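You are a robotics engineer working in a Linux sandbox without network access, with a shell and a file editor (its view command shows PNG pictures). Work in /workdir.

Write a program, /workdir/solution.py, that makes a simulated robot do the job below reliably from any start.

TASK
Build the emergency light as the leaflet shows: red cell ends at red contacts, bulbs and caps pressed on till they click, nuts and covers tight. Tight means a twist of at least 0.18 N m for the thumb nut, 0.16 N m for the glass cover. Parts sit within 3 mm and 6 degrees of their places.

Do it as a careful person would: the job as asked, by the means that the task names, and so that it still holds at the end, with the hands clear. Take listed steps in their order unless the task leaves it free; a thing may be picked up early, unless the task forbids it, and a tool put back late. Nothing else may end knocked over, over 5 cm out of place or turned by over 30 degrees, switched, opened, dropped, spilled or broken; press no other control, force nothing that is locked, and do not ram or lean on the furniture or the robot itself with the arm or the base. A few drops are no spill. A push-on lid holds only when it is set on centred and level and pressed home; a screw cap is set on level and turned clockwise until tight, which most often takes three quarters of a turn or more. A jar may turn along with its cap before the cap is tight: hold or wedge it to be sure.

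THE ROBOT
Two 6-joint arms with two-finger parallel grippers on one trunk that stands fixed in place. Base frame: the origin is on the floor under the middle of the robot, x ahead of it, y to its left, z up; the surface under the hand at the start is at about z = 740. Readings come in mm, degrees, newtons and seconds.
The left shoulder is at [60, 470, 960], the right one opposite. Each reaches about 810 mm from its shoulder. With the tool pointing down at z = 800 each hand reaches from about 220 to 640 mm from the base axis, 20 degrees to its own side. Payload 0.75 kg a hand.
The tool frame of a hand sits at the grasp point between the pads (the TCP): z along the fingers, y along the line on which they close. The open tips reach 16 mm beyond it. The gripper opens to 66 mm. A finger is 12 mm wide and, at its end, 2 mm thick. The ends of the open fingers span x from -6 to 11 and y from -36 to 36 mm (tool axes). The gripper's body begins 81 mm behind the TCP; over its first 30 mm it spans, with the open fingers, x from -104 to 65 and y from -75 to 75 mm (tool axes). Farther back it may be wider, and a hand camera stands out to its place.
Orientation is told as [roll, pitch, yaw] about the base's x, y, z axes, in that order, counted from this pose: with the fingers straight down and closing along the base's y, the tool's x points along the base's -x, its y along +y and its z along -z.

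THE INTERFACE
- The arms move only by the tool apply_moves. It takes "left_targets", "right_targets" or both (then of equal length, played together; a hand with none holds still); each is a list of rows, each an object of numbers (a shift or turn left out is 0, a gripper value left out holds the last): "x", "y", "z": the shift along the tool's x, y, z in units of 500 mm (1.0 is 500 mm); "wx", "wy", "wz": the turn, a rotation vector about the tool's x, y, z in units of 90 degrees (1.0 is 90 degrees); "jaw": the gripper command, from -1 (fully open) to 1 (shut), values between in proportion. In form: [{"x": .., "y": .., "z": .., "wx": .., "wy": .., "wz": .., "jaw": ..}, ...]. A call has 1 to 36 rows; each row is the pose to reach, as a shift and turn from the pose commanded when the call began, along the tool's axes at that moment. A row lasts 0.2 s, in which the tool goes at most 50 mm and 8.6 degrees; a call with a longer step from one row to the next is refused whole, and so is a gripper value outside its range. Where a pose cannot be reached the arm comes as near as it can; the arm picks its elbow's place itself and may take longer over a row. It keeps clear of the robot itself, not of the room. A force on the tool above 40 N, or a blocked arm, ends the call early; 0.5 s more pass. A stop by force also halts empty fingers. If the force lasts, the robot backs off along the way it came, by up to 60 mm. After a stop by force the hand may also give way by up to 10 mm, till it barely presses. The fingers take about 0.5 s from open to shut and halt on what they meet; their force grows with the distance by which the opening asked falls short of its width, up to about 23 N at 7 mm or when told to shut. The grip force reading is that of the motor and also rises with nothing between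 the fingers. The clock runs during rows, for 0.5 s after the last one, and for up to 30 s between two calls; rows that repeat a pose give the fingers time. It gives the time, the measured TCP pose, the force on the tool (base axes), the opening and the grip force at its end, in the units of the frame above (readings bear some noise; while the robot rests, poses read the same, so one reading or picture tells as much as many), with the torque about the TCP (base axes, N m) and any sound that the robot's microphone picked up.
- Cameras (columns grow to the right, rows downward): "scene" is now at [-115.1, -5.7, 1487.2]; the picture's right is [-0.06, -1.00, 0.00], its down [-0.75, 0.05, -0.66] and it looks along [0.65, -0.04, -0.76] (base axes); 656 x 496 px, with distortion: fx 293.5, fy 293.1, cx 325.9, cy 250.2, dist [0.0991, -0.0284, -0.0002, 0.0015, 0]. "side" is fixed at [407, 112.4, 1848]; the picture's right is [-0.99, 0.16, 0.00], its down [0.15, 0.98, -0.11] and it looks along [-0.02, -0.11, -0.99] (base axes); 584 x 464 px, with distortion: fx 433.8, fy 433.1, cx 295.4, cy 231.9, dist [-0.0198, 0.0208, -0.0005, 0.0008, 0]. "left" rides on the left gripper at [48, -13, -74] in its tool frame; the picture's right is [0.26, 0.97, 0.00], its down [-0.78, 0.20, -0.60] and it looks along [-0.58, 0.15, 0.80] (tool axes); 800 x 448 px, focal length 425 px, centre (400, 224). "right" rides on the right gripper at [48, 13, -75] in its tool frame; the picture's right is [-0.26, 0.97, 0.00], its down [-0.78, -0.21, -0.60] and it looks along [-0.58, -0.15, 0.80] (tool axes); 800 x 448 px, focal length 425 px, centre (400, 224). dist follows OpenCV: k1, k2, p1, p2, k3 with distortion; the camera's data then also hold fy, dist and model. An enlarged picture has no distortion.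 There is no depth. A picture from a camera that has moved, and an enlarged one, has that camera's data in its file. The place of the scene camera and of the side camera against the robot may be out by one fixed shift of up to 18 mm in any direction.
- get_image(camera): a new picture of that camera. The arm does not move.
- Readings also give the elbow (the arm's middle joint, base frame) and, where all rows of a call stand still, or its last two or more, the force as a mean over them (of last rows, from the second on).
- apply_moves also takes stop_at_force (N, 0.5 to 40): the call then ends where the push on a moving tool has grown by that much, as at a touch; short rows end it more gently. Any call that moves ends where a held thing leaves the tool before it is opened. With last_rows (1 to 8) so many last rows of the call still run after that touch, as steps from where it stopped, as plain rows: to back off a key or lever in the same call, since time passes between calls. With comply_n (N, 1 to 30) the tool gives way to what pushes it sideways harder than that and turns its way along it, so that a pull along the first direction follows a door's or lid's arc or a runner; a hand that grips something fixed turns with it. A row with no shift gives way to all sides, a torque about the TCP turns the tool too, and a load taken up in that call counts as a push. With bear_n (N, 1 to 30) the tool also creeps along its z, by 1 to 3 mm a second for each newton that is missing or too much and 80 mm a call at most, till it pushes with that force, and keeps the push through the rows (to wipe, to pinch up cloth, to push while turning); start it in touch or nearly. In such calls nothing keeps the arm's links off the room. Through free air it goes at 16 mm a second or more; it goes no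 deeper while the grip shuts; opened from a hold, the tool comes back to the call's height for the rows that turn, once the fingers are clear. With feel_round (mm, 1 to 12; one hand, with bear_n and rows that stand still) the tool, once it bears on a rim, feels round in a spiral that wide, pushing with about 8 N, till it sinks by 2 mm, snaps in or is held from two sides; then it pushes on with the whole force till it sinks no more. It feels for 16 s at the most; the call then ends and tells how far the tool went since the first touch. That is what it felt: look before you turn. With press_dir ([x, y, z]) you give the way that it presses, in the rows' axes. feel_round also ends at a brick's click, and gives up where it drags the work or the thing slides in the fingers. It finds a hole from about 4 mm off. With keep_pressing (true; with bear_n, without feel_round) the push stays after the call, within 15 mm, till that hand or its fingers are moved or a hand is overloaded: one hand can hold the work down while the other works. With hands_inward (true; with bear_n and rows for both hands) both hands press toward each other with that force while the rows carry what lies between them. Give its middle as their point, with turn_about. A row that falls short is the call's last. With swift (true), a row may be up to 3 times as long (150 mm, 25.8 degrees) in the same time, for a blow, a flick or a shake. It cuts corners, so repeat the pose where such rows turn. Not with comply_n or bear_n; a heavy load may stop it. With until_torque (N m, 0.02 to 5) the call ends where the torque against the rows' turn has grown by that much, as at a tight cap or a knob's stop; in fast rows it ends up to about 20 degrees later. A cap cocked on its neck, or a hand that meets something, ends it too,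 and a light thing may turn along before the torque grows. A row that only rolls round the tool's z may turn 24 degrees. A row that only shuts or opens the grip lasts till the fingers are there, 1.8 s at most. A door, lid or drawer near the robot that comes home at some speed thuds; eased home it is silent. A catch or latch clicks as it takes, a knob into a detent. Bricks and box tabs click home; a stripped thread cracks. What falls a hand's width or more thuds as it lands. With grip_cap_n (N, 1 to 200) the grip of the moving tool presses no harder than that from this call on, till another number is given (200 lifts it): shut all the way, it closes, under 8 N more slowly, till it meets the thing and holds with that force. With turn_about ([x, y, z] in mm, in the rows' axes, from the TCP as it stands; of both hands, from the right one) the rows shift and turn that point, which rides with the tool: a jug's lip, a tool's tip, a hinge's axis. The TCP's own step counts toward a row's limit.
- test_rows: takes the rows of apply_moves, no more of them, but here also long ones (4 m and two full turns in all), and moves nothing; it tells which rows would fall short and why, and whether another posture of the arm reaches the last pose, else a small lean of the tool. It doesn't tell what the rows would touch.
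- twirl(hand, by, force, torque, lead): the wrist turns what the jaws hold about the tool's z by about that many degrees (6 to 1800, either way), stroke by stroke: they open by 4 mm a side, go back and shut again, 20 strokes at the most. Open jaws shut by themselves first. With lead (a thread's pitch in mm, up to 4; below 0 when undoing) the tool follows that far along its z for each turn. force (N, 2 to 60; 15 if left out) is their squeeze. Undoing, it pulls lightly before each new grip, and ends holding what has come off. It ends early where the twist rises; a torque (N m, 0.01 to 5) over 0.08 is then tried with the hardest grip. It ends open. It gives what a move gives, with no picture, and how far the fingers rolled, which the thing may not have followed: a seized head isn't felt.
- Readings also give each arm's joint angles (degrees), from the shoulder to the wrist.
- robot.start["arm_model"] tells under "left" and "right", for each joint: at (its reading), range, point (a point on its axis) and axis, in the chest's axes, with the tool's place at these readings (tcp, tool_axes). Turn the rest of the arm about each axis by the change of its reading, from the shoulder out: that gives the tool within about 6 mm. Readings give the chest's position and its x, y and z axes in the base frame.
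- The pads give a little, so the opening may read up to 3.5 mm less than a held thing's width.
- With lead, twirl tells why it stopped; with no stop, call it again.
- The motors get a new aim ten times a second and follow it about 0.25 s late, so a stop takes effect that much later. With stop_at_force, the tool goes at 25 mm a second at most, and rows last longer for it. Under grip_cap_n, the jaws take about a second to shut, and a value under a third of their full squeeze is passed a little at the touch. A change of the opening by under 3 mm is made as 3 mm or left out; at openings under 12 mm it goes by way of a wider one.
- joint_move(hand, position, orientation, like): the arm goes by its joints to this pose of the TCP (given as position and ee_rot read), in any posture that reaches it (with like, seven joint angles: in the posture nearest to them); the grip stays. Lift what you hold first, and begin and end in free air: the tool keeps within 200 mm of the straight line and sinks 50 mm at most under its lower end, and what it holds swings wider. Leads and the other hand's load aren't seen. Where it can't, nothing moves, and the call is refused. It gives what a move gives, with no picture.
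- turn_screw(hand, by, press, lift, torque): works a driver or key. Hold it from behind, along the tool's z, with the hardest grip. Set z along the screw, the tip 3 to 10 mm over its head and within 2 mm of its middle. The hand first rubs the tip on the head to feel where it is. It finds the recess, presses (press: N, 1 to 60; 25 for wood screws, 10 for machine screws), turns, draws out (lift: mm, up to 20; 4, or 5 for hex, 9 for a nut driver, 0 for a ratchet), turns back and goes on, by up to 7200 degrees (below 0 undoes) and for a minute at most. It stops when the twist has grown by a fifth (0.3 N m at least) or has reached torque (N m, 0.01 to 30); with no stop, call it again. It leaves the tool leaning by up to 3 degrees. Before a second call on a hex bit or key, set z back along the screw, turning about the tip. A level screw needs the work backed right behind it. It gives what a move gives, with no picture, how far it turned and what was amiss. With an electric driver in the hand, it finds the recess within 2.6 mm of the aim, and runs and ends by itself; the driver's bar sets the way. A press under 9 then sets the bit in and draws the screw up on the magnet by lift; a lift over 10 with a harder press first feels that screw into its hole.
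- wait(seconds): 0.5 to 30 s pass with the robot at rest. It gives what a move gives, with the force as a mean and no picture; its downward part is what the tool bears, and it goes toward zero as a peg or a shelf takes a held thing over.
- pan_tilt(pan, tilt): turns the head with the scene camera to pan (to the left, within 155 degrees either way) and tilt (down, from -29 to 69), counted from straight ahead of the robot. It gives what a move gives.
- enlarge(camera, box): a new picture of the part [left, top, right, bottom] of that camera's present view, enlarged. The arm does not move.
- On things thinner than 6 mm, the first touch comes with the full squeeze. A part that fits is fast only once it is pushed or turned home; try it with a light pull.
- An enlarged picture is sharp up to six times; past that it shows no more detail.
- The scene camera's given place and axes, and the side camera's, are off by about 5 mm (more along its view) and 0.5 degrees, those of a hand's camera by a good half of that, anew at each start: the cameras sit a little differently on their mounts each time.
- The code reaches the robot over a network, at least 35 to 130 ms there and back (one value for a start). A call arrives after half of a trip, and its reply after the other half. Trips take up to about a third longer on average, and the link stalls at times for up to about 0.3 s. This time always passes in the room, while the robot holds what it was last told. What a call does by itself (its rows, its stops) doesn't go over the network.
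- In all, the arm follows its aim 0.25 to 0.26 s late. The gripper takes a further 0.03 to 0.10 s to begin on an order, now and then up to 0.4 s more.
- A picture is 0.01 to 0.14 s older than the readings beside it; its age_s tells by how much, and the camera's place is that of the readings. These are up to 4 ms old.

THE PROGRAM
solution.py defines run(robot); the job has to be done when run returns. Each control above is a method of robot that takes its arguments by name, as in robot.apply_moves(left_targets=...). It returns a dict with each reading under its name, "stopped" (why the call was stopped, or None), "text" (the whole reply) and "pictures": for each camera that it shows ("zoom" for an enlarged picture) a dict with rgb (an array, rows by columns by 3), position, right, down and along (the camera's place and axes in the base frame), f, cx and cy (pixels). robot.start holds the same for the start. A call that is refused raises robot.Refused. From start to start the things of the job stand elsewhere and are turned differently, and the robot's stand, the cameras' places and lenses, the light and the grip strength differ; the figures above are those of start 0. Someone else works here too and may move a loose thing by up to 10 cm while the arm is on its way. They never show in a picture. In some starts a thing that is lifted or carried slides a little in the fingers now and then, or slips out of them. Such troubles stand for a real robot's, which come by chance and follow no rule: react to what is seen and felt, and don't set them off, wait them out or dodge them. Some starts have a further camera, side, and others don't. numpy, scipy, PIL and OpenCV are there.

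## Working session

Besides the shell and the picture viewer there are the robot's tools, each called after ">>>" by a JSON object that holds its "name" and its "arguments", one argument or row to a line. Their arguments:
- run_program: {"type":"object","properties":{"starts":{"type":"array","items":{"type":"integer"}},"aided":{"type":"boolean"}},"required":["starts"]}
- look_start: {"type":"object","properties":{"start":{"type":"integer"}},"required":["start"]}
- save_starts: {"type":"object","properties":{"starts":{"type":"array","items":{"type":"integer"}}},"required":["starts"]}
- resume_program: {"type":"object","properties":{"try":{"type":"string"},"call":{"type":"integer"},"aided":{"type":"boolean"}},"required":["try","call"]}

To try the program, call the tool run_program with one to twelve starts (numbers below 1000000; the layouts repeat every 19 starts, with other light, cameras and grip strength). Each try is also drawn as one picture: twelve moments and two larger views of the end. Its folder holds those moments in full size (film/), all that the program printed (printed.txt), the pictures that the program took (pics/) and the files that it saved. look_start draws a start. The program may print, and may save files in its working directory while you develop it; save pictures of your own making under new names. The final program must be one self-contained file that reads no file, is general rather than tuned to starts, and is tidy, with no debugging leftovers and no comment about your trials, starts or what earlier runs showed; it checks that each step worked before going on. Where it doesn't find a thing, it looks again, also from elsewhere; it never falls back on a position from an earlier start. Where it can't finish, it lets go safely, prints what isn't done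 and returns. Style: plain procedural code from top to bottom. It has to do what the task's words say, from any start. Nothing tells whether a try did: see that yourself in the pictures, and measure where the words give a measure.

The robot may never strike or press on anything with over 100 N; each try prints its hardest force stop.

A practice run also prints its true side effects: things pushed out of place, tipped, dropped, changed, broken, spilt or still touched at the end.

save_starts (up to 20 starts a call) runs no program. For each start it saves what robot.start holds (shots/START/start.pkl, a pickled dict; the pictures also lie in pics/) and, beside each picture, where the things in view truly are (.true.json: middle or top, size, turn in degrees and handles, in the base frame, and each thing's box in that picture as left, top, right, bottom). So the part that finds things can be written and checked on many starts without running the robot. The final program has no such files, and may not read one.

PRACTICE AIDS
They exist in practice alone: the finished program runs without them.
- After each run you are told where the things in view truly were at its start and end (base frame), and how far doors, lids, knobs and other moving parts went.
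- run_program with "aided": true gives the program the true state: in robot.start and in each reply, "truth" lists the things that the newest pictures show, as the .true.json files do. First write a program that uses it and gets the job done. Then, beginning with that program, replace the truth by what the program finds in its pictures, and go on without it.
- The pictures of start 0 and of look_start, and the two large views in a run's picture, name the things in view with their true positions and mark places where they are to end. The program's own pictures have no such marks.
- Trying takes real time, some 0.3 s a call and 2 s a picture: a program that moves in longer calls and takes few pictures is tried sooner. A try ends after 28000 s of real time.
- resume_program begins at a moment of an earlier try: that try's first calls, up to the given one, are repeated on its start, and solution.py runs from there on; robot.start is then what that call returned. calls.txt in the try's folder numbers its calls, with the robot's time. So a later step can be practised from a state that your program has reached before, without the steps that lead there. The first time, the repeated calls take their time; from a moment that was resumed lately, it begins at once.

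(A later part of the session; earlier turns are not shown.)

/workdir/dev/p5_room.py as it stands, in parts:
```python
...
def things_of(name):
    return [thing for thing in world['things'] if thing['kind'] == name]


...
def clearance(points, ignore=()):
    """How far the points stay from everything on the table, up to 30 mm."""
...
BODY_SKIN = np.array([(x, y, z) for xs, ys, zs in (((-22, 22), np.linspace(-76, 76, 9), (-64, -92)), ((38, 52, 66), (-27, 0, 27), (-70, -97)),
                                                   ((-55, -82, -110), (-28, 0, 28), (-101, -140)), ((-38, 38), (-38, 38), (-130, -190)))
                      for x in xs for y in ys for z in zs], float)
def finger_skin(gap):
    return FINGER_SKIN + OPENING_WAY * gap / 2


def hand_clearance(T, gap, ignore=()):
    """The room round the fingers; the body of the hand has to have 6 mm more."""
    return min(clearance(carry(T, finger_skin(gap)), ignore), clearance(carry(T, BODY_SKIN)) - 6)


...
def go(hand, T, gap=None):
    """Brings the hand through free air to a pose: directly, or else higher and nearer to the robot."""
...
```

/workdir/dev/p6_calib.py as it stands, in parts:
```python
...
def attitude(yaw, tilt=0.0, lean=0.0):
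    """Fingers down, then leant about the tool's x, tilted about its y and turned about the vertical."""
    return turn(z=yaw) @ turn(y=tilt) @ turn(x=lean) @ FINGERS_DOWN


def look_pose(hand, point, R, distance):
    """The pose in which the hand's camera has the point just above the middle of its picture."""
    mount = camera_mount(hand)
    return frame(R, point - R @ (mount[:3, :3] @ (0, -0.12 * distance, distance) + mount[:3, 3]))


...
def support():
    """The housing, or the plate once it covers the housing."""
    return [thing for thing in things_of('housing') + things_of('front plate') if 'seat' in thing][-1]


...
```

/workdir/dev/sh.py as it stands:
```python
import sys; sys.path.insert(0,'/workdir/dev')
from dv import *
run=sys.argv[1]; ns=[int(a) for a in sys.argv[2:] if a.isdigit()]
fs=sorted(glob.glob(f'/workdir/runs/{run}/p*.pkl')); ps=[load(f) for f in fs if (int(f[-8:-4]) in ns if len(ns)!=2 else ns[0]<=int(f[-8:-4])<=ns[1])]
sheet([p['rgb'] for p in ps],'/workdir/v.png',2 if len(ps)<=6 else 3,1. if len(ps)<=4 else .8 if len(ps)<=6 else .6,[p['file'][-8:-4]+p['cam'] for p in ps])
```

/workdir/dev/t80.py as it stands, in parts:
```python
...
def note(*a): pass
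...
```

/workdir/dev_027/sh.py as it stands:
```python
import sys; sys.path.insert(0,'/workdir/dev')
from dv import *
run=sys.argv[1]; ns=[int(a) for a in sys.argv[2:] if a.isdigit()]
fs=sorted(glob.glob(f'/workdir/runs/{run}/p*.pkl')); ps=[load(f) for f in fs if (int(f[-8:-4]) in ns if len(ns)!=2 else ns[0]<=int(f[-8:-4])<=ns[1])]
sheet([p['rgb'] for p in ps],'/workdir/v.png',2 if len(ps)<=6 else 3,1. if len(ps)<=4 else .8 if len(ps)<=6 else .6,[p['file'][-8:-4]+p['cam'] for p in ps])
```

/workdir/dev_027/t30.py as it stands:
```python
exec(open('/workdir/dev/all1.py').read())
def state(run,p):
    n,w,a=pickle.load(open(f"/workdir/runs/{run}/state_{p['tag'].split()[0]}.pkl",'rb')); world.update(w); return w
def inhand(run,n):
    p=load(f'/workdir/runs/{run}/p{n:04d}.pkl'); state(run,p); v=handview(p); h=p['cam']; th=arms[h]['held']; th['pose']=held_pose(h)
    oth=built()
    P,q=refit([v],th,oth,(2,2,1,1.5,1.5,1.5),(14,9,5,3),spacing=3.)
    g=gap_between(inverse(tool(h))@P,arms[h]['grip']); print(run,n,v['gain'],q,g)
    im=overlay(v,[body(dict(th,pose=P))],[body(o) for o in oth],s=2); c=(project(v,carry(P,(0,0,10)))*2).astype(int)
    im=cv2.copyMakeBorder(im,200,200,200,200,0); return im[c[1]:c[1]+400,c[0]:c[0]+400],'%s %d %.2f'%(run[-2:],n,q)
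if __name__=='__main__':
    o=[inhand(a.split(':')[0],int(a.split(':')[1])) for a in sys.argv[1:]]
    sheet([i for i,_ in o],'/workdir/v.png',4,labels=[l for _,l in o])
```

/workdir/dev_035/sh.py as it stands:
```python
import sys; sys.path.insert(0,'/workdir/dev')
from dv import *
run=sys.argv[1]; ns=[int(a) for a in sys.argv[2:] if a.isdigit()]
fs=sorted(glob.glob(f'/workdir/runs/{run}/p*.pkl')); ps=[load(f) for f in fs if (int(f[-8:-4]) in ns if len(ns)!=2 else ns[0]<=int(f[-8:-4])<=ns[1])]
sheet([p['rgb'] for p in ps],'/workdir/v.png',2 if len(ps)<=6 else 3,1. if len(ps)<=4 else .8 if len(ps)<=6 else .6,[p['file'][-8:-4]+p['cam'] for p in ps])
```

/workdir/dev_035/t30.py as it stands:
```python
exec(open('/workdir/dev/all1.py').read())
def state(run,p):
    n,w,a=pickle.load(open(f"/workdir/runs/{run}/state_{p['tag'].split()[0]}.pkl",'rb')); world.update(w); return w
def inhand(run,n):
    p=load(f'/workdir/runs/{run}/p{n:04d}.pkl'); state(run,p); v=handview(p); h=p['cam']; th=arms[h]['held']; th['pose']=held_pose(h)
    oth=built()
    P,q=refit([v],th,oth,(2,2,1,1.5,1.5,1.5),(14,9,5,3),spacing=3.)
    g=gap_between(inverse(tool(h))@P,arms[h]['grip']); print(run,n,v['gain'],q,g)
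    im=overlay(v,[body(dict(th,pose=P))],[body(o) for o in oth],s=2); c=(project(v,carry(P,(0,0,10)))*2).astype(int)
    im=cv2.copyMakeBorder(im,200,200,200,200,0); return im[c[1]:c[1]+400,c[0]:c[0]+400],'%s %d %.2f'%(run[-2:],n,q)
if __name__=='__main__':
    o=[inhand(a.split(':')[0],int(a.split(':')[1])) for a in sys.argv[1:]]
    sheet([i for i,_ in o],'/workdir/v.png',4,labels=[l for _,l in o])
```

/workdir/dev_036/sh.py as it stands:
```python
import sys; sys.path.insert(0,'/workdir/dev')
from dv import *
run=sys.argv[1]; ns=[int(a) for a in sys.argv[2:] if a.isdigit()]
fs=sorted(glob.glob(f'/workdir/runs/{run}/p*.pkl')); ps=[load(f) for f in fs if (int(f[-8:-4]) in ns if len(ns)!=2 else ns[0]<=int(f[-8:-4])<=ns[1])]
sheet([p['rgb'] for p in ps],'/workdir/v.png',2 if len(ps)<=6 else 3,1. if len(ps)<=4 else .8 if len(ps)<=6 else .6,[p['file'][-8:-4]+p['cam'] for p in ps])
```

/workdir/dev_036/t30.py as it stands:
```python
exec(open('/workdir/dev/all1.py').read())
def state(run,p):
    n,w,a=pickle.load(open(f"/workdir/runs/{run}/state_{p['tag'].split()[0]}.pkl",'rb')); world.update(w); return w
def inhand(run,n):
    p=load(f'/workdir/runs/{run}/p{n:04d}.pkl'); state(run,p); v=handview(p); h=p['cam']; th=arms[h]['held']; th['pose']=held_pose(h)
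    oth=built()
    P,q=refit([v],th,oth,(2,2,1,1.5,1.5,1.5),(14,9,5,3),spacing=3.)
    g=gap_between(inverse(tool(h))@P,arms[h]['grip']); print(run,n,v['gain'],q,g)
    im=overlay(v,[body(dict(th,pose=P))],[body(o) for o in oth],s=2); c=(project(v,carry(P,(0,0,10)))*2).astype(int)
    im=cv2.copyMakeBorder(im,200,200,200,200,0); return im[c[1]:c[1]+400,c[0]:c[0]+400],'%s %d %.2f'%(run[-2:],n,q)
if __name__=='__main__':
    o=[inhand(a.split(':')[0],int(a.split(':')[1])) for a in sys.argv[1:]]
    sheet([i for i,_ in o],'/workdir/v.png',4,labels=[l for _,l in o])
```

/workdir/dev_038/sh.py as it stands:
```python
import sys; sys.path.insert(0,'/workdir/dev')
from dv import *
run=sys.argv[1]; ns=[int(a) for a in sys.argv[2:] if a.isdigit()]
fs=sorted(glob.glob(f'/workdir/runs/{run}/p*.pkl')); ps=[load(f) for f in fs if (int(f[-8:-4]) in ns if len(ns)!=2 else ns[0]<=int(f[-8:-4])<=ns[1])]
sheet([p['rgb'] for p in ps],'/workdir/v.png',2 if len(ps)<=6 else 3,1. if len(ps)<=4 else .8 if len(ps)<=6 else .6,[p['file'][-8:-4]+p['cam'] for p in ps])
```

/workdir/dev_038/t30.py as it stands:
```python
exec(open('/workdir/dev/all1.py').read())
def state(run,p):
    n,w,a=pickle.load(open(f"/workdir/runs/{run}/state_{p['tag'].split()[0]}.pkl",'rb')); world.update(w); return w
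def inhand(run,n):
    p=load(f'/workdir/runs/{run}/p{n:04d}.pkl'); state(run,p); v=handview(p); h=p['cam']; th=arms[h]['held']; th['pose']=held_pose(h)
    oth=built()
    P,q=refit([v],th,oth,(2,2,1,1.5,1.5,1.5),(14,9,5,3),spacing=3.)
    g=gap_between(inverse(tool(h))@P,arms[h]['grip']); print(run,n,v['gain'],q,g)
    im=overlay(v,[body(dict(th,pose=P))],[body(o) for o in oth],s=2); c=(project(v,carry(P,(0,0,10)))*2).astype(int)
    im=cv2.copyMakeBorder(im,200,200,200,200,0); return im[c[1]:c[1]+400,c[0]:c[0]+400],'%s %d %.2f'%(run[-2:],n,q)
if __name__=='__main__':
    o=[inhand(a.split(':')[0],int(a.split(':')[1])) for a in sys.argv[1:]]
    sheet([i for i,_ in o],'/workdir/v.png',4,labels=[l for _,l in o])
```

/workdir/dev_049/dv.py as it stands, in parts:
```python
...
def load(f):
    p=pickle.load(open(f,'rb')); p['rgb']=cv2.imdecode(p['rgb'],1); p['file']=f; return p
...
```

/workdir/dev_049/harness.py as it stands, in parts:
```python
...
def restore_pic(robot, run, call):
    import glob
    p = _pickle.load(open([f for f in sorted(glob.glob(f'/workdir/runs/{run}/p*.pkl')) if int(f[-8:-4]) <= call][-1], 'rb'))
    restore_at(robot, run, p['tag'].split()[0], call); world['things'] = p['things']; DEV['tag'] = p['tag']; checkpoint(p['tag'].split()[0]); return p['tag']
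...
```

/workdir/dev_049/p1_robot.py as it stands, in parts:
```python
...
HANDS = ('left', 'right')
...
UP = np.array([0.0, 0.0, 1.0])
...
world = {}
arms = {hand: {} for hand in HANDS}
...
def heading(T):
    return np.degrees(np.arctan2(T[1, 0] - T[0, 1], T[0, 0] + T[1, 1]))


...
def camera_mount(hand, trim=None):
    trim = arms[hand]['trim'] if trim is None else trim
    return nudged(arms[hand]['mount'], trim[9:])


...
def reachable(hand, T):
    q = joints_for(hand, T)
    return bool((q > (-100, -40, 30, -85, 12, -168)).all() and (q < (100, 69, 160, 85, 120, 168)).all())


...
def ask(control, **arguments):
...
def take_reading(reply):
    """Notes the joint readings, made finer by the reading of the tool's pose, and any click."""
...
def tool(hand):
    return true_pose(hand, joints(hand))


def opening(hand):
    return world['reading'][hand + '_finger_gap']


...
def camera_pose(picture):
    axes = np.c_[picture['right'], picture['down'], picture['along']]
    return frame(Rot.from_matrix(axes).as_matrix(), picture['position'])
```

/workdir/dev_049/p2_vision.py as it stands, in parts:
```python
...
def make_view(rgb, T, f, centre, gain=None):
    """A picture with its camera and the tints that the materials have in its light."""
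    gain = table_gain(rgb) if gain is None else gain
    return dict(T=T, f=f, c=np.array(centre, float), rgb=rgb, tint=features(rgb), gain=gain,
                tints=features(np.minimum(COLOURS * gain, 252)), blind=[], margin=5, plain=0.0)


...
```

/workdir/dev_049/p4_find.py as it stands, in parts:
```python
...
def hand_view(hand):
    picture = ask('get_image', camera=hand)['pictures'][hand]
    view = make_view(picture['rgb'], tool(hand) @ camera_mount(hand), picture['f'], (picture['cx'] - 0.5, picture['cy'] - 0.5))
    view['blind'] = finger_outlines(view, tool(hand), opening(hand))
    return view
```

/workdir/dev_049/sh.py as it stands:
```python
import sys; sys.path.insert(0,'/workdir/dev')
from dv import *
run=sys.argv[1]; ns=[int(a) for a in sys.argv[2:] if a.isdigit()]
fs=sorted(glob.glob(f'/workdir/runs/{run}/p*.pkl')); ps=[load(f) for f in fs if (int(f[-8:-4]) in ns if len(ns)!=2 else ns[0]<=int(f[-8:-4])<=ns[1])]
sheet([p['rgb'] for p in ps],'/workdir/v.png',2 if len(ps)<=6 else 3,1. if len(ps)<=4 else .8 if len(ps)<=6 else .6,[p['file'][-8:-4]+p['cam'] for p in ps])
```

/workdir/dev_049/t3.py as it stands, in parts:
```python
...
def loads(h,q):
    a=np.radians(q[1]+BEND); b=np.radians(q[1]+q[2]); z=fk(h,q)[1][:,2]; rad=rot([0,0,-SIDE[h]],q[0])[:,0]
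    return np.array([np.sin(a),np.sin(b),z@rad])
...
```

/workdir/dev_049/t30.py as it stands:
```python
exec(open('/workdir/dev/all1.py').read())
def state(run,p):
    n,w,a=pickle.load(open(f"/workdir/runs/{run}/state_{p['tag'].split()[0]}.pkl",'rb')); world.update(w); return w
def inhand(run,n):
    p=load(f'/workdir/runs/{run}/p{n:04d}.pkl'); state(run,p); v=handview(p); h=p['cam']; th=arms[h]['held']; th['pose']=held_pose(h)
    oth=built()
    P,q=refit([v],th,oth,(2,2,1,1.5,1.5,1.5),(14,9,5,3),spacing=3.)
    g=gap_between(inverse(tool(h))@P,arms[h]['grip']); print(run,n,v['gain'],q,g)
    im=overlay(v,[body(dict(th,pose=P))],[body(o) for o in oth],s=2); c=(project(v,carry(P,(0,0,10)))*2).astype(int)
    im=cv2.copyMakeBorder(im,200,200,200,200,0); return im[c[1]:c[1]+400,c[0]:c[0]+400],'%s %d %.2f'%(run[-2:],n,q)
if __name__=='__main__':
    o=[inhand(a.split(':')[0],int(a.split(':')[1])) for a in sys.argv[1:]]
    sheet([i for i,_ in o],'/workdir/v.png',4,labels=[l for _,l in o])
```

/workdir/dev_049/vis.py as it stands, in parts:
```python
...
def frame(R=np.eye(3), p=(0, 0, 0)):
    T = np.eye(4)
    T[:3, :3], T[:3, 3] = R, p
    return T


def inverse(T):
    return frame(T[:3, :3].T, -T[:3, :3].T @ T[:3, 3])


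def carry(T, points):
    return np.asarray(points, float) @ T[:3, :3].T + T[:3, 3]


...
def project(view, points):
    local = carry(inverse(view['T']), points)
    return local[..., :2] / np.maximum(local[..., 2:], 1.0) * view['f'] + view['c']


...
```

```bash
cd /workdir; export OMP_NUM_THREADS=1; cat > dev/t84.py <<'EOF'
exec(open("/workdir/dev/t73.py").read().rsplit("\nif __name__",1)[0])
import json
run='050_start81'
p=load(f'/workdir/runs/{run}/p0527.pkl'); state(run,p); world['things']=p['things']
for h in HANDS: arms[h].update(p['arms'][h])
print([(t['kind'],t['pose'][:3,3].round(1)) for t in world['things'] if t['kind'] in('thumb nut','green cap','housing','bulb')], heading(support()['pose']))
L=[json.loads(l) for l in open(f'/workdir/runs/{run}/log.jsonl')]
print(L[528].keys())
for l in L:
    if 527<=l['n']<=536:
        r=l['r']; q=np.array(r['right_joint angles'])[[0,1,3,4,5,6]] if False else None
        world['reading']=r
        T=tool('right'); g=opening('right')
        cap=things_of('green cap')[0]
        dense=np.array([((-3.4 - 0.19 * b) * (1 - u) + (8.5 + 0.25 * b) * u, s * (g/2+v * (2 + 0.35 * b)), 16 - b) for b in range(0,72,2) for u in np.linspace(0,1,12) for v in np.linspace(0,1,5) for s in(-1,1)])
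        nut=min(things_of('thumb nut'),key=lambda t:t['pose'][1,3])
        print(l['n'],T[:3,3].round(1),round(heading(T)),g,'clr',round(clearance(carry(T,finger_skin(g)),[cap]),1),round(clearance(carry(T,dense),[cap]),1),round(clearance(carry(T,BODY_SKIN)),1),'nut in tool',carry(inverse(T),carry(nut['pose'],[(0,0,0),(0,0,22)])).round(1).tolist())
EOF
python dev/t84.py; sed -n 1,200p dev/p2*.py | grep -n "def finger_outlines" -A14; grep -n "def finger_outlines" -A14 dev/p*.py | head -20; sed -n 50,58p dev/p3*.py
```

```text
[('housing', array([373.3,  -2.6, 740.2])), ('thumb nut', array([367.6, 127.1, 788.5])), ('bulb', array([ 354.5, -225.7,  740. ])), ('bulb', array([ 335.4, -300.6,  740. ])), ('thumb nut', array([ 379.2, -132.6,  787.9])), ('green cap', array([ 370.9, -172.8,  740. ]))] -87.44582972714844
dict_keys(['n', 'name', 'tag', 'kw', 'aim', 'r'])
dev/p3_shapes.py:69:def finger_outlines(view, T, gap):
dev/p3_shapes.py-70-    return [cv2.convexHull(project(view, carry(T, (piece + (0, gap / 2, 0)) * (1, s, 1))).astype(np.float32))[:, 0]
dev/p3_shapes.py-71-            for piece in FINGER for s in (-1, 1)]
                           (11, 18), 18, [WHITE], 1, 180),
    'thumb nut': part([tube(BRASS, 0, 0, z0, z1, radius, 3.7) for z0, z1, radius in ((13, 23.5, 12.55), (2.5, 13, 7.3), (0, 2.5, 8.9))]
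                      + [tube(BLACK, 0, 0, 0.1, 23.4, 3.7)], (12.8, 12.8), 24, [BRASS], 2, 0),
    'green cap': part([tube(GREEN, 0, 0, z0, z1, radius) for z0, z1, radius in
                       ((0, 11.7, 7.8), (11.7, 13.5, 7.1), (13.5, 15.1, 5.9), (15.1, 16.1, 4.4), (16.1, 16.8, 2.5))], (7.8, 7.8), 17, [GREEN], 1, 0),
    'red cap': part([tube(RED, 0, 0, 0, 11.8, 9.5), tube(RED, 0, 0, 11.8, 14.8, 7.5)], (9.5, 9.5), 15, [RED], 1, 0),
    'bulb': part([tube(WHITE, 0, 0, 0, 25.8, 14.85), tube(YELLOW, 0, 0, 25.8, 25.9, 8.25)], (15, 15), 26, [WHITE, YELLOW], 2, 0),
    'reflector': part([tube(MIRROR, 0, 0, 0, 33.9, 20.8, 19.9), tube(SHADE, 0, 0, 0, 33.9, 19.9, 18.95), tube(STEEL, 0, 0, 33.9, 34, 20.8, 18.95),
                       tube(SHADE, 0, 0, 0, 1, 18.95, 16.8)],Traceback (most recent call last):
  File "/workdir/dev/t84.py", line 13, in <module>
    T=tool('right'); g=opening('right')
                       ~~~~~~~^^^^^^^^^
  File "/workdir/dev/p1_robot.py", line 161, in opening
    return world['reading'][hand + '_finger_gap']
           ~~~~~~~~~~~~~~~~^^^^^^^^^^^^^^^^^^^^^^
KeyError: 'right_finger_gap'
```

```bash
cd /workdir; export OMP_NUM_THREADS=1; cat dev/p1*.py | sed -n 60,300p; sed -n 60,70p dev/p3*.py; sed -n 125,175p dev/p5*.py; sed -n 529p runs/050_start81/log.jsonl | cut -c1-900
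```

```text
def nudged(T, change):
    """A pose shifted (mm) and turned (degrees) along and about the base's axes."""
    return frame(turn(*change[3:]) @ T[:3, :3], T[:3, 3] + change[:3])


def shifted(T, shift):
    return frame(T[:3, :3], T[:3, 3] + shift)


def gap_between(T, other):
    """The change that nudges the other pose into T."""
    return np.r_[T[:3, 3] - other[:3, 3], turn_of(T[:3, :3] @ other[:3, :3].T)]


def forward(hand, q):
    s = SIDE[hand]
    swing = turn(z=-s * q[0])
    upper, fore = swing @ turn(y=q[1] + ELBOW_BEND), swing @ turn(y=q[1] + q[2])
    R = fore @ turn(z=-s * q[3]) @ turn(y=q[4]) @ turn(z=-s * q[5])
    return frame(R, SHOULDER[hand] + upper[:, 2] * UPPER_ARM + fore[:, 2] * FOREARM + R[:, 2] * PALM)


def backward(hand, T):
    s = SIDE[hand]
    wrist = T[:3, 3] - T[:3, 2] * PALM - SHOULDER[hand]
    bend = np.arccos(np.clip((wrist @ wrist - UPPER_ARM ** 2 - FOREARM ** 2) / (2 * UPPER_ARM * FOREARM), -1, 1))
    swing = np.arctan2(wrist[1], wrist[0])
    lean = np.arctan2(np.hypot(*wrist[:2]), wrist[2]) - np.arctan2(FOREARM * np.sin(bend), UPPER_ARM + FOREARM * np.cos(bend))
    M = (turn(z=np.degrees(swing)) @ turn(y=np.degrees(lean + bend))).T @ T[:3, :3]
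    q = [-s * swing, lean, bend, -s * np.arctan2(M[1, 2], M[0, 2]), np.arccos(np.clip(M[2, 2], -1, 1)), -s * np.arctan2(M[2, 1], -M[2, 0])]
    return np.degrees(q) + (0, -ELBOW_BEND, ELBOW_BEND, 0, 0, 0)


def levers(hand, q, point=(0, 0, 0)):
    """How a point that rides with the tool shifts and turns for one degree of each joint."""
    ride = frame(p=point)
    return np.array([gap_between(forward(hand, q + 0.01 * e) @ ride, forward(hand, q) @ ride) / 0.01 for e in np.eye(6)]).T


def true_pose(hand, q, trim=None):
    """Where the tool truly is at these joint readings. The trim holds six joint offsets and a shift of the shoulder."""
    trim = arms[hand]['trim'] if trim is None else trim
    return shifted(forward(hand, q + trim[:6]), trim[6:9])


def camera_mount(hand, trim=None):
    trim = arms[hand]['trim'] if trim is None else trim
    return nudged(arms[hand]['mount'], trim[9:])


def joints_for(hand, T):
    trim = arms[hand]['trim']
    return backward(hand, shifted(T, -trim[6:9])) - trim[:6]


def reachable(hand, T):
    q = joints_for(hand, T)
    return bool((q > (-100, -40, 30, -85, 12, -168)).all() and (q < (100, 69, 160, 85, 120, 168)).all())


# ---------------------------------------------------------------- moving the arms

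STIFFNESS = np.array([0.75, 4.6, 4.0, 1.36, 0.65, 0.18])  # N m for each degree that a joint stays off its aim


def ask(control, **arguments):
    try:
        reply = getattr(world['robot'], control)(**arguments)
    except world['robot'].Refused as refusal:
        raise Trouble(f'the robot refused a call ({refusal})')
    if 'left_position' in reply:
        take_reading(reply)
    return reply


def take_reading(reply):
    """Notes the joint readings, made finer by the reading of the tool's pose, and any click."""
    world['reading'] = reply
    world['clicks'] += 'snap' in str(reply.get('heard'))
    weight = np.array([0.5, 0.5, 0.5, 1, 1, 1])
    for hand in HANDS:
        q = np.delete(reply[hand + '_joint angles'], 2)
        J = levers(hand, q) * weight[:, None]
        arms[hand]['q'] = q + np.linalg.solve(J.T @ J + np.eye(6), J.T @ (gap_between(read_pose(hand), forward(hand, q)) * weight))


def read_pose(hand):
    angles = world['reading'][hand + '_ee_rot']
    return frame(Rot.from_euler('xyz', angles, degrees=True).as_matrix() @ FINGERS_DOWN, world['reading'][hand + '_position'])


def joints(hand):
    return arms[hand]['q']


def tool(hand):
    return true_pose(hand, joints(hand))


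def opening(hand):
    return world['reading'][hand + '_finger_gap']


def play_of(hand, q):
    """By how much each joint stays off its aim when it turns up and when it turns down: sag, less or plus friction."""
    outward = forward(hand, q)[:3, 2] @ turn(z=-SIDE[hand] * q[0])[:, 0]
    elbow_load = np.sin(np.radians(q[1] + q[2])) + 0.4 * outward
    shoulder_load = np.sin(np.radians(q[1] + ELBOW_BEND)) + 0.7 * elbow_load
    return (np.array([-0.15, 0.2 * shoulder_load, 0.0, -0.1, -0.24, -0.15]),
            np.array([0.15, 1.4 * shoulder_load, 0.9 * elbow_load, 0.1, 0.16, 0.15]))


def resting_aim(hand):
    """The aim under which no joint is about to slip either way."""
    return joints(hand) - np.mean(play_of(hand, joints(hand)), 0)


def infer_aim(hand, before):
    """In free air a joint rests within its play, and at its edge if it has just turned. That keeps the noted aim true."""
    q = joints(hand)
    rising, falling = play_of(hand, q)
    lag = np.clip(q - arms[hand]['aim'], rising, falling)
    moved = np.clip((np.abs(q - before) - 0.1) / 0.4, 0, 0.8)
    arms[hand]['aim'] = q - lag - (np.where(q > before, rising, falling) - lag) * moved


def send(hand, rows, aim, gap=None, **options):
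    """Plays rows that end at the given aim; gives the reply."""
    if gap is not None:
        rows = [dict(row, jaw=float(np.clip(1 - gap / 33, -1, 1))) for row in rows]
    reply = ask('apply_moves', **{hand + '_targets': rows}, **options)
    astray = reply['stopped'] or 'out of reach' in reply['text'] or 'bear_n' in options
    arms[hand]['aim'] = joints(hand) if astray else np.array(aim)
    if 'left the tool' in str(reply['stopped']):
        raise Trouble(f'something has slipped out of the {hand} hand')
    return reply


def play(hand, path, gap=None, **options):
    """Sends the arm's aim through a list of joint angles."""
    steps = [inverse(forward(hand, arms[hand]['aim'])) @ forward(hand, q) for q in path]
    rows = [dict(zip(('x', 'y', 'z', 'wx', 'wy', 'wz'), np.r_[T[:3, 3] / 500, turn_of(T[:3, :3]) / 90].tolist())) for T in steps]
    return send(hand, rows, path[-1], gap, **options)


def joint_path(hand, last, stride):
    """Even steps from the present aim to another one, the last of them twice."""
    first = arms[hand]['aim']
    count = rows_needed(hand, first, last, stride)
    return [first + (last - first) * (i + 1) / count for i in range(count)] + [last]


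def rows_needed(hand, first, last, stride):
    poses = [forward(hand, first + (last - first) * s) for s in np.linspace(0, 1, 9)]
    steps = np.array([gap_between(a, b) for a, b in zip(poses, poses[1:])])
    return int(8 * max(np.linalg.norm(steps[:, :3], axis=1).max() / stride, np.linalg.norm(steps[:, 3:], axis=1).max() / 8)) + 1


def stagger(hand, goal, gap):
    """Turns shoulder and elbow by turns, the one that lifts the hand first, so that their friction doesn't add up."""
    first = joints(hand)
    count = int(np.abs(goal - first)[1:3].max() / 2.5) + 1
    step = (goal - first) / count
    lead = 1 if step[1] < step[2] else 2
    for i in range(count):
        for joint, q in ((lead, first + step * i + (np.eye(6)[lead] - np.eye(6)[4]) * step[lead]), (3 - lead, first + step * (i + 1))):
            lag = np.where(np.where(np.isin(range(6), (1, 2)), step[joint], step) > 0, *play_of(hand, q))
            if play(hand, joint_path(hand, q - lag, 10), gap)['stopped']:
                raise Trouble(f'the {hand} hand was stopped')


def follow(hand, path, goal, gap):
    """Plays a path. The friction of a stretched arm can pass for a push and stop it; then it goes on more gently."""
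    for i in range(0, len(path), 36):
        if play(hand, path[i:i + 36], gap)['stopped']:
            note('STOP', joints(hand), goal, np.array(world['reading'][hand + '_wrist_force']))
            return stagger(hand, goal, gap)


def travel(hand, T, gap=None):
    """A long move through free air, joint by joint."""
    goal, before = joints_for(hand, T), joints(hand)
    follow(hand, joint_path(hand, goal - np.where(goal > before, *play_of(hand, goal)), 42), goal, gap)
    infer_aim(hand, before)


def slide(hand, T, gap=None, stride=20.0, free=True):
    """A short straight move that takes up the play of each joint as it goes. Unless free, it may end in touch."""
    before = now = joints(hand)
    start = tool(hand)
    change = gap_between(T, start)
    count = min(int(max(np.linalg.norm(change[:3]) / stride, np.linalg.norm(change[3:]) / 5)) + 1, 35)
    path, lag = [], now - arms[hand]['aim']
    for i in range(count):
        q = joints_for(hand, nudged(start, change * (i + 1) / count))
        lag = lag + (np.where(q > now, *play_of(hand, q)) - lag) * np.clip(np.abs(q - now) / 0.15, 0, 0.9)
        path.append(q - lag)
        now = q
    follow(hand, path + path[-1:], now, gap)
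    if free:
        infer_aim(hand, before)


def settle(hand, T, within, tries):
    """Corrects the tool's place until the readings say that it is there."""
    for _ in range(tries):
        if np.linalg.norm(gap_between(T, tool(hand)) * (1, 1, 0.6, 1, 1, 1)) < within:
            return
        slide(hand, T)


def lead(hand, q, point, force):
    """By how much each joint's aim has to be set off for a point of the tool to push with that force."""
    return force @ np.degrees(levers(hand, q + arms[hand]['trim'][:6], point)[:3]) / 1000 / STIFFNESS


def tow(hand, T):
    """Drags the held thing over the table, taking some of its weight. While it lags the pull grows, up to a limit."""
    pull, way = 5.0, gap_between(T, tool(hand))[:2]
    for _ in range(45):
        before, miss = tool(hand), gap_between(T, tool(hand))[:3] * (1, 1, 0)
        distance = np.linalg.norm(miss)
        if miss[:2] @ way < 12 * np.linalg.norm(way) or pull > 13:
            return
        q = joints_for(hand, shifted(T, -miss * max(1 - 10 / distance, 0)))
        aim = q - np.where(q > joints(hand), *play_of(hand, q)) + lead(hand, q, (0, 0, 0), pull * miss / distance + 3 * UP)
        stopped = play(hand, joint_path(hand, aim, 15))['stopped']
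        note('tow', miss, pull, np.array(world['reading'][hand + '_wrist_force']), gap_between(tool(hand), T)[2:], bool(stopped))
        pull += np.clip((8 - np.linalg.norm(gap_between(tool(hand), before)[:2])) / 5, -1.5, 1.5)


def bear_down(hand, q, point, force):
    """Presses straight down from a posture with a point of the tool."""
    rising, falling = play_of(hand, q)
    aim = q - np.where(np.isin(range(6), (1, 2)), rising, (rising + falling) / 2) + lead(hand, q, point, -force * UP)
    play(hand, joint_path(hand, aim, 6) + [aim])


def relax(hand):
    """Takes the push off the tool; slowly, or the hand would jump."""
    'glass cover': part([tube(BLACK, 0, 0, 0, 20, 28.0, 24.2), tube(BLACK, 0, 0, 20, 39.9, 28.4, 23.2), tube(GLASS, 0, 0, 39.9, 40, 23.9),
                         tube(GLASS, 0, 0, 36.5, 36.6, 23.6)],
                        (28.5, 28.5), 40, [BLACK, GLASS], 2, 0)}

# A finger as two convex pieces: the blade and the knuckle, with y counted from its gripping face.
FINGER = (np.array([(x, y, 16) for x in (-3.3, 8.5) for y in (0, 2)] + [(x, y, -55) for x in (-16.5, 26) for y in (0.5, 27)], float),
          np.array([(23, 3, -38.5), (23, 15, -38.5), (34, 3, -58), (34, 48, -58), (-10, 3, -55), (-10, 34, -55)], float))


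def finger_outlines(view, T, gap):
    return [cv2.convexHull(project(view, carry(T, (piece + (0, gap / 2, 0)) * (1, s, 1))).astype(np.float32))[:, 0]
    start = tool(hand)
    middle = true_pose(hand, (joints(hand) + joints_for(hand, T)) / 2)
    detours = [[]] + [[shifted(pose, (min(-back, 0) * (pose[0, 3] > 400), 0, rise)) for pose in poses]
                      for rise, back in ((35, 0), (70, 0), (70, 70), (120, 130)) for poses in ([middle], [start, T], [start, middle, T])]
    best, route = -np.inf, [T]
    for detour in detours:
        poses = [within_reach(hand, pose) for pose in detour] + [T]
        room = way_clearance(hand, poses)
        if room > best + 3:
            best, route = room, poses
        if best > 14:
            break
    note('route', len(route), best) if len(route) > 1 or best < 14 else None
    for pose in route:
        travel(hand, pose, gap)


def park(hand):
    """Moves a hand out of the other's way and out of the scene camera's view."""
    T = frame(attitude(30 * SIDE[hand]), (270, 700 * SIDE[hand], 960))
    if np.linalg.norm(tool(hand)[:3, 3] - T[:3, 3]) > 40:
        (go if 'room' in world else travel)(hand, T)


def make_way(hand):
    park(HANDS[1 - HANDS.index(hand)])
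{"n": 529, "name": "apply_moves", "tag": "green cap", "kw": {"right_targets": {"n": 7, "last": {"x": 0.006176597730509002, "y": -0.0037529457716282194, "z": 0.05483202071437358, "wx": 0.005175703561467941, "wy": -0.001873136266375912, "wz": -4.387642193243721e-06}}}, "aim": {"left": [-48.26353656732582, -5.64301966165911, 116.21272799319365, -0.45785160632754784, 69.59792318966605, -15.182589719071101], "right": [44.69262570541504, 27.9831259033041, 107.79549884114304, -0.4375213515597983, 33.190335887836156, 14.653132648188482]}, "r": {"stopped": "stopped in row 7 (right hand): the force on the tool passed its limit at 43 N (the readings are from after the stop); the commanded pose is now the measured one", "text": "time: 941.9\nleft_position: [263.3, 701.1, 954.4]\nleft_ee_rot: [0.1, 1.1, 32.9]\nleft_wrist_force: [0.0, 1.0, -0.1]\nleft_torque: [0.03, -0.01, 0.01]\nleft_finger_gap: 32.4
```

```bash
cd /workdir; export OMP_NUM_THREADS=1; sed -n 1,16p dev/t61.py | cut -c1-200; python - <<'EOF'
import re
s=open('/workdir/dev/t84.py').read()
s=s.replace("""r=l['r']; q=np.array(r['right_joint angles'])[[0,1,3,4,5,6]] if False else None
        world['reading']=r
""","""r=l['r']
        if 'text' not in r or 'right_position' not in r['text']: continue
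        for line in r['text'].split('\\n'):
            k,_,v=line.partition(': ')
            try: r[k]=json.loads(v)
            except Exception: pass
        take_reading(r)
""")
open('/workdir/dev/t84.py','w').write(s)
EOF
python dev/t84.py
```

```text
import json,sys,numpy as np
np.set_printoptions(precision=2,suppress=True,linewidth=200)
run,a,b,h=sys.argv[1],int(sys.argv[2]),int(sys.argv[3]),sys.argv[4]
L=[json.loads(l) for l in open(f'/workdir/runs/{run}/log.jsonl')]
prev=None
for d,e in zip(L,L[1:]):
    if a<=d['n']<=b and d['name']=='apply_moves' and h+'_targets' in d['kw']:
        r=d['r']; q=np.delete(r[h+'_joint angles'],2)
        print(d['n'],d['kw'][h+'_targets']['n'],q,'lag',q-np.array(e['aim'][h]),np.array(r[h+'_position']),np.array(r[h+'_wrist_force']),r['stopped'], [k for k in d['kw'] if 'targ' not in k])
[('housing', array([373.3,  -2.6, 740.2])), ('thumb nut', array([367.6, 127.1, 788.5])), ('bulb', array([ 354.5, -225.7,  740. ])), ('bulb', array([ 335.4, -300.6,  740. ])), ('thumb nut', array([ 379.2, -132.6,  787.9])), ('green cap', array([ 370.9, -172.8,  740. ]))] -87.44582972714844
dict_keys(['n', 'name', 'tag', 'kw', 'aim', 'r'])
528 [ 368.2 -173.3  779.2] 34 29.6 clr 9.7 9.1 30 nut in tool [[-30.8, 29.7, -4.3], [-33.8, 29.7, -26.1]]
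529 [ 366.7 -171.5  765.3] 23 29.2 clr 8.2 8.2 19.8 nut in tool [[-34.4, 25.5, -18.5], [-37.3, 25.2, -40.3]]
530 [ 366.2 -171.5  765.3] 28 29.6 clr 8.2 8.2 19.9 nut in tool [[-34.7, 25.5, -18.4], [-37.6, 25.3, -40.2]]
531 [ 367.1 -170.1  763.8] 34 28.9 clr 6.7 6.7 19.0 nut in tool [[-33.5, 25.3, -19.3], [-36.8, 25.3, -41.0]]
532 [ 366.4 -170.4  764.3] 35 29.2 clr 7.2 7.2 19.5 nut in tool [[-34.1, 25.2, -18.7], [-37.4, 25.2, -40.5]]
533 [ 365.3 -171.3  766.2] 29 29.6 clr 9.2 9.2 21.0 nut in tool [[-34.3, 26.1, -17.4], [-37.2, 26.0, -39.2]]
534 [ 366.6 -171.1  766.9] 31 29.6 clr 9.4 8.7 21.9 nut in tool [[-32.9, 26.7, -16.7], [-35.9, 26.7, -38.5]]
535 [ 369.6 -170.4  768. ] 32 29.6 clr 7.7 6.5 23.2 nut in tool [[-29.9, 27.9, -15.6], [-33.1, 27.9, -37.3]]
536 [ 371.7 -169.3  770.9] 32 12.5 clr 4.6 4.5 26.3 nut in tool [[-27.0, 28.2, -12.8], [-30.5, 28.1, -34.5]]
```

```bash
cd /workdir; cat dev/mk.sh; cat dev/harness.py | cut -c1-200; cat dev/full.py
```

```text
cd /workdir; cat dev/p[0-9]_*.py dev/harness.py dev/$1.py > solution.py; python -m pyflakes solution.py 2>/dev/null | head; python -c "import ast;ast.parse(open('/workdir/solution.py').read())"

# ======== development harness
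import json as _json, pickle as _pickle, time as _time
np.set_printoptions(precision=2, suppress=True, linewidth=200)
DEV = dict(n=0, tag='', t0=_time.time())
class Spy:
    def __init__(self, robot):
        self.robot, self.start, self.Refused = robot, robot.start, robot.Refused
    def __getattr__(self, name):
        def f(**kw):
            try:
                r = getattr(self.robot, name)(**kw)
            except self.Refused as e:
                open('log.jsonl', 'a').write(_json.dumps(dict(n=DEV['n'], name=name, refused=str(e)))+'\n'); raise
            DEV['n'] += 1
            if 'truth' in r: DEV['truth'] = r['truth']
            kw2 = {k: (dict(n=len(v), last=v[-1]) if k.endswith('_targets') else v) for k, v in kw.items()}
            open('log.jsonl', 'a').write(_json.dumps(dict(n=DEV['n'], name=name, tag=DEV['tag'], kw=kw2, aim={h: arms[h].get('aim') for h in HANDS},
                r={k: v for k, v in r.items() if k not in ('pictures', 'truth')}), default=lambda o: np.asarray(o).tolist())+'\n')
            if name in ('get_image', 'enlarge'):
                p = r['pictures']['zoom' if name == 'enlarge' else kw['camera']]
                _pickle.dump(dict(p, rgb=cv2.imencode('.jpg', p['rgb'], [cv2.IMWRITE_JPEG_QUALITY, 97, cv2.IMWRITE_JPEG_SAMPLING_FACTOR, cv2.IMWRITE_JPEG_SAMPLING_FACTOR_444])[1], cam=kw['camera'], ta
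                    r={k: v for k, v in (r if 'left_position' in r else world['reading']).items() if k not in ('pictures', 'text', 'truth', 'arm_model')}), open(f"p{DEV['n']:04d}.pkl", 'wb'))
            return r
        return f
def _fmt(a):
    if isinstance(a, (float, np.floating)): return '%.2f' % a
    if isinstance(a, np.ndarray): return '[' + ' '.join('%.1f' % x for x in a.ravel()) + ']'
    if isinstance(a, (list, tuple)): return '(' + ' '.join(_fmt(x) for x in a) + ')'
    return str(a)
def note(*a):
    open('notes.txt', 'a').write('%d t%.0f ' % (DEV['n'], world['reading']['time']) + ' '.join(_fmt(x) for x in a) + '\n')
def checkpoint(name):
    _pickle.dump((DEV['n'], {k: v for k, v in world.items() if k not in ('robot', 'reading')}, arms), open(f'state_{name}.pkl', 'wb')); note('CHECKPOINT', name)
def restore(robot, path):
    n, w, a = _pickle.load(open(path, 'rb')); DEV['n'] = n
    world.update(w); world.update(robot=Spy(robot), reading=robot.start)
    for h in HANDS: arms[h].update(a[h]); arms[h].setdefault('held', None)
    world.setdefault('clicks', 0); world.setdefault('slides', []); world.setdefault('misses', []); world.setdefault('failed', []); world.setdefault('scene', world.get('cam')); take_reading(robot.start
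def tell(hand, what=''):
    r = world['reading']; note(what, 'F', np.array(r[hand + '_wrist_force']), 'M', np.array(r[hand + '_torque']) * 100, 'gap', r[hand + '_finger_gap'], r['stopped'], '|', ' '.join(l for l in r['text']
def truth_of(hand, thing):
    hand_view(hand); T = [t for t in DEV.get('truth') or [] if thing['kind'] in t['name']]; H = [t for t in DEV.get('truth') or [] if 'housing' in t['name']]
    if T and H:
        t = min(T, key=lambda t: np.linalg.norm(np.array(t['centre']) - thing['pose'][:3, 3])); Hp = level(*H[0]['centre'][:2], 740, H[0]['yaw'])
        note('TRUTH', thing['kind'], carry(inverse(Hp), t['centre']), 'foot', t['foot_top_z'][0] - 740, t['foot_top_z'][1] - 740, 'yaw', t['yaw'] - H[0]['yaw'], 'tilt', t['tilt'])
def restore_at(robot, run, state, call):
    restore(robot, f'/workdir/runs/{run}/state_{state}.pkl'); DEV['n'] = call
    d = next(d for d in map(_json.loads, open(f'/workdir/runs/{run}/log.jsonl')) if d['n'] == call + 1)
    for h in HANDS: arms[h]['aim'] = np.array(d['aim'][h])
def restore_pic(robot, run, call):
    import glob
    p = _pickle.load(open([f for f in sorted(glob.glob(f'/workdir/runs/{run}/p*.pkl')) if int(f[-8:-4]) <= call][-1], 'rb'))
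    restore_at(robot, run, p['tag'].split()[0], call); world['things'] = p['things']; DEV['tag'] = p['tag']; checkpoint(p['tag'].split()[0]); return p['tag']
def go_on(name, last=None):
    try:
        survey()
        for k in ORDER[ORDER.index(name):ORDER.index(last or ORDER[-1]) + 1]: complete(k)
    except Trouble as t: print('Stopped', t)
    withdraw(); note('END')
_run, _complete = run, complete
def complete(name):
    checkpoint(name.split()[0]); DEV['tag']=name; _complete(name)
def run(robot):
    _run(Spy(robot)); note('END', _time.time()-DEV['t0'], _time.process_time())
```

```bash
cd /workdir; cat > dev/r1.py <<'EOF'
def run(robot):
    restore_pic(robot, '050_start81', 531)
    hand_view('right')
    cam = world['scene']
    c = project(make_view(cam['rgb'], camera_pose(cam), cam['f'], (cam['cx'], cam['cy'])), tool('right')[:3, 3] + 25 * UP)
    ask('enlarge', camera='scene', box=[c[0] - 45, c[1] - 35, c[0] + 45, c[1] + 35])
    point = tool('right')[:3, 3] + 40 * UP
    for yaw, tilt, d in ((-70, 20, 250), (-40, 25, 230), (-100, 25, 250)):
        for tilt in (tilt, -tilt):
            T = look_pose('left', point, attitude(yaw, tilt), d)
            note(yaw, tilt, T[:3, 3], reachable('left', T))
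    for p in ((420, 40, 860), (300, 20, 850)):
        best = None
        for yaw in range(-180, 180, 10):
            for tilt in range(-60, 61, 10):
                T = frame(attitude(yaw, tilt), np.array(p, float))
                C = T @ camera_mount('left'); d = point - C[:3, 3]
                if reachable('left', T):
                    s = C[:3, 2] @ d / np.linalg.norm(d) + 0.3 * (C[:3, 1] @ -d / np.linalg.norm(d))
                    if hand_clearance(T, 66) > 12 and (best is None or s > best[0]): best = s, T
        go('left', best[1], 66); hand_view('left')
EOF
sh dev/mk.sh r1
```

```text
(no output)
```

>>> {"name": "resume_program", "arguments": {
  "try": "050_start81",
  "call": 531
}}

```text
start 81: the program ran to its end; ended at 952 s after 6 calls; force stops 1, the hardest at 43 N; side effects: em nut2 is still touched; picture: runs/052_start81/film.png
truly, at the start (base frame, mm): emergency light housing middle [416.0, 4.0, 770.0], turned -90.0 degrees; battery cell middle [576.0, 342.0, 749.0], turned 63.0 degrees; battery cell middle [463.0, 289.0, 754.0], turned 9.0 degrees; battery cell middle [470.0, 248.0, 754.0], turned 9.0 degrees; battery cell middle [539.0, 232.0, 749.0], turned -73.0 degrees; charger module middle [324.0, 207.0, 754.0], turned 161.0 degrees; mains terminal middle [386.0, 259.0, 749.0], turned -8.0 degrees; surge module middle [249.0, 299.0, 752.0], turned -29.0 degrees; front plate middle [234.0, -50.0, 765.0], turned -97.0 degrees; spot reflector middle [265.0, -336.0, 757.0], turned 53.0 degrees; spot reflector middle [493.0, -322.0, 757.0], turned -40.0 degrees; thumb nut middle [324.0, 276.0, 752.0], turned -89.0 degrees; spot bulb middle [357.0, -222.0, 753.0], turned 70.0 degrees; glass cover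 middle [569.0, -231.0, 760.0], turned -31.0 degrees; thumb nut middle [344.0, 355.0, 752.0], turned -160.0 degrees; spot bulb middle [338.0, -297.0, 753.0], turned 144.0 degrees
truly, at the end (base frame, mm): emergency light housing middle [375.0, 0.0, 770.0], turned -87.0 degrees; battery cell middle [373.0, 54.0, 761.0], turned -177.0 degrees; battery cell middle [375.0, 21.0, 761.0], turned 3.0 degrees; battery cell middle [372.0, 86.0, 761.0], turned 3.0 degrees; battery cell middle [376.0, -13.0, 761.0], turned -177.0 degrees; charger module middle [378.0, -45.0, 766.0], turned 93.0 degrees; mains terminal middle [354.0, -84.0, 761.0], turned -87.0 degrees; surge module middle [408.0, -81.0, 764.0], turned -87.0 degrees; front plate middle [376.0, 2.0, 797.0], turned -87.0 degrees; spot reflector middle [265.0, -336.0, 757.0], turned 53.0 degrees; spot reflector middle [493.0, -322.0, 757.0], turned -40.0 degrees; thumb nut middle [369.0, 130.0, 800.0], turned -102.0 degrees; spot bulb middle [357.0, -222.0, 753.0], turned 70.0 degrees; glass cover middle [569.0, -231.0, 760.0], turned -31.0 degrees; thumb nut middle [382.0, -129.0, 800.0], turned 94.0 degrees; spot bulb middle [338.0, -297.0, 753.0], turned 144.0 degrees
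```

```bash
cd /workdir; export OMP_NUM_THREADS=1; ls runs/052_start81; cat runs/052_start81/notes.txt; python dev/sh.py 052_start81 0 999
```

```text
calls.txt
film
film.png
log.jsonl
notes.txt
p0532.pkl
p0533.pkl
p0535.pkl
p0537.pkl
pics
printed.txt
solution.py
state_green.pkl
531 t944 CHECKPOINT green
533 t944 -70 20 [343.2 -157.4 960.5] False
533 t944 -70 -20 [310.4 -67.3 910.8] True
533 t944 -40 25 [353.2 -178.9 941.7] False
533 t944 -40 -25 [273.7 -112.2 888.6] True
533 t944 -100 25 [350.4 -160.6 961.7] False
533 t944 -100 -25 [371.0 -43.9 900.3] True
```

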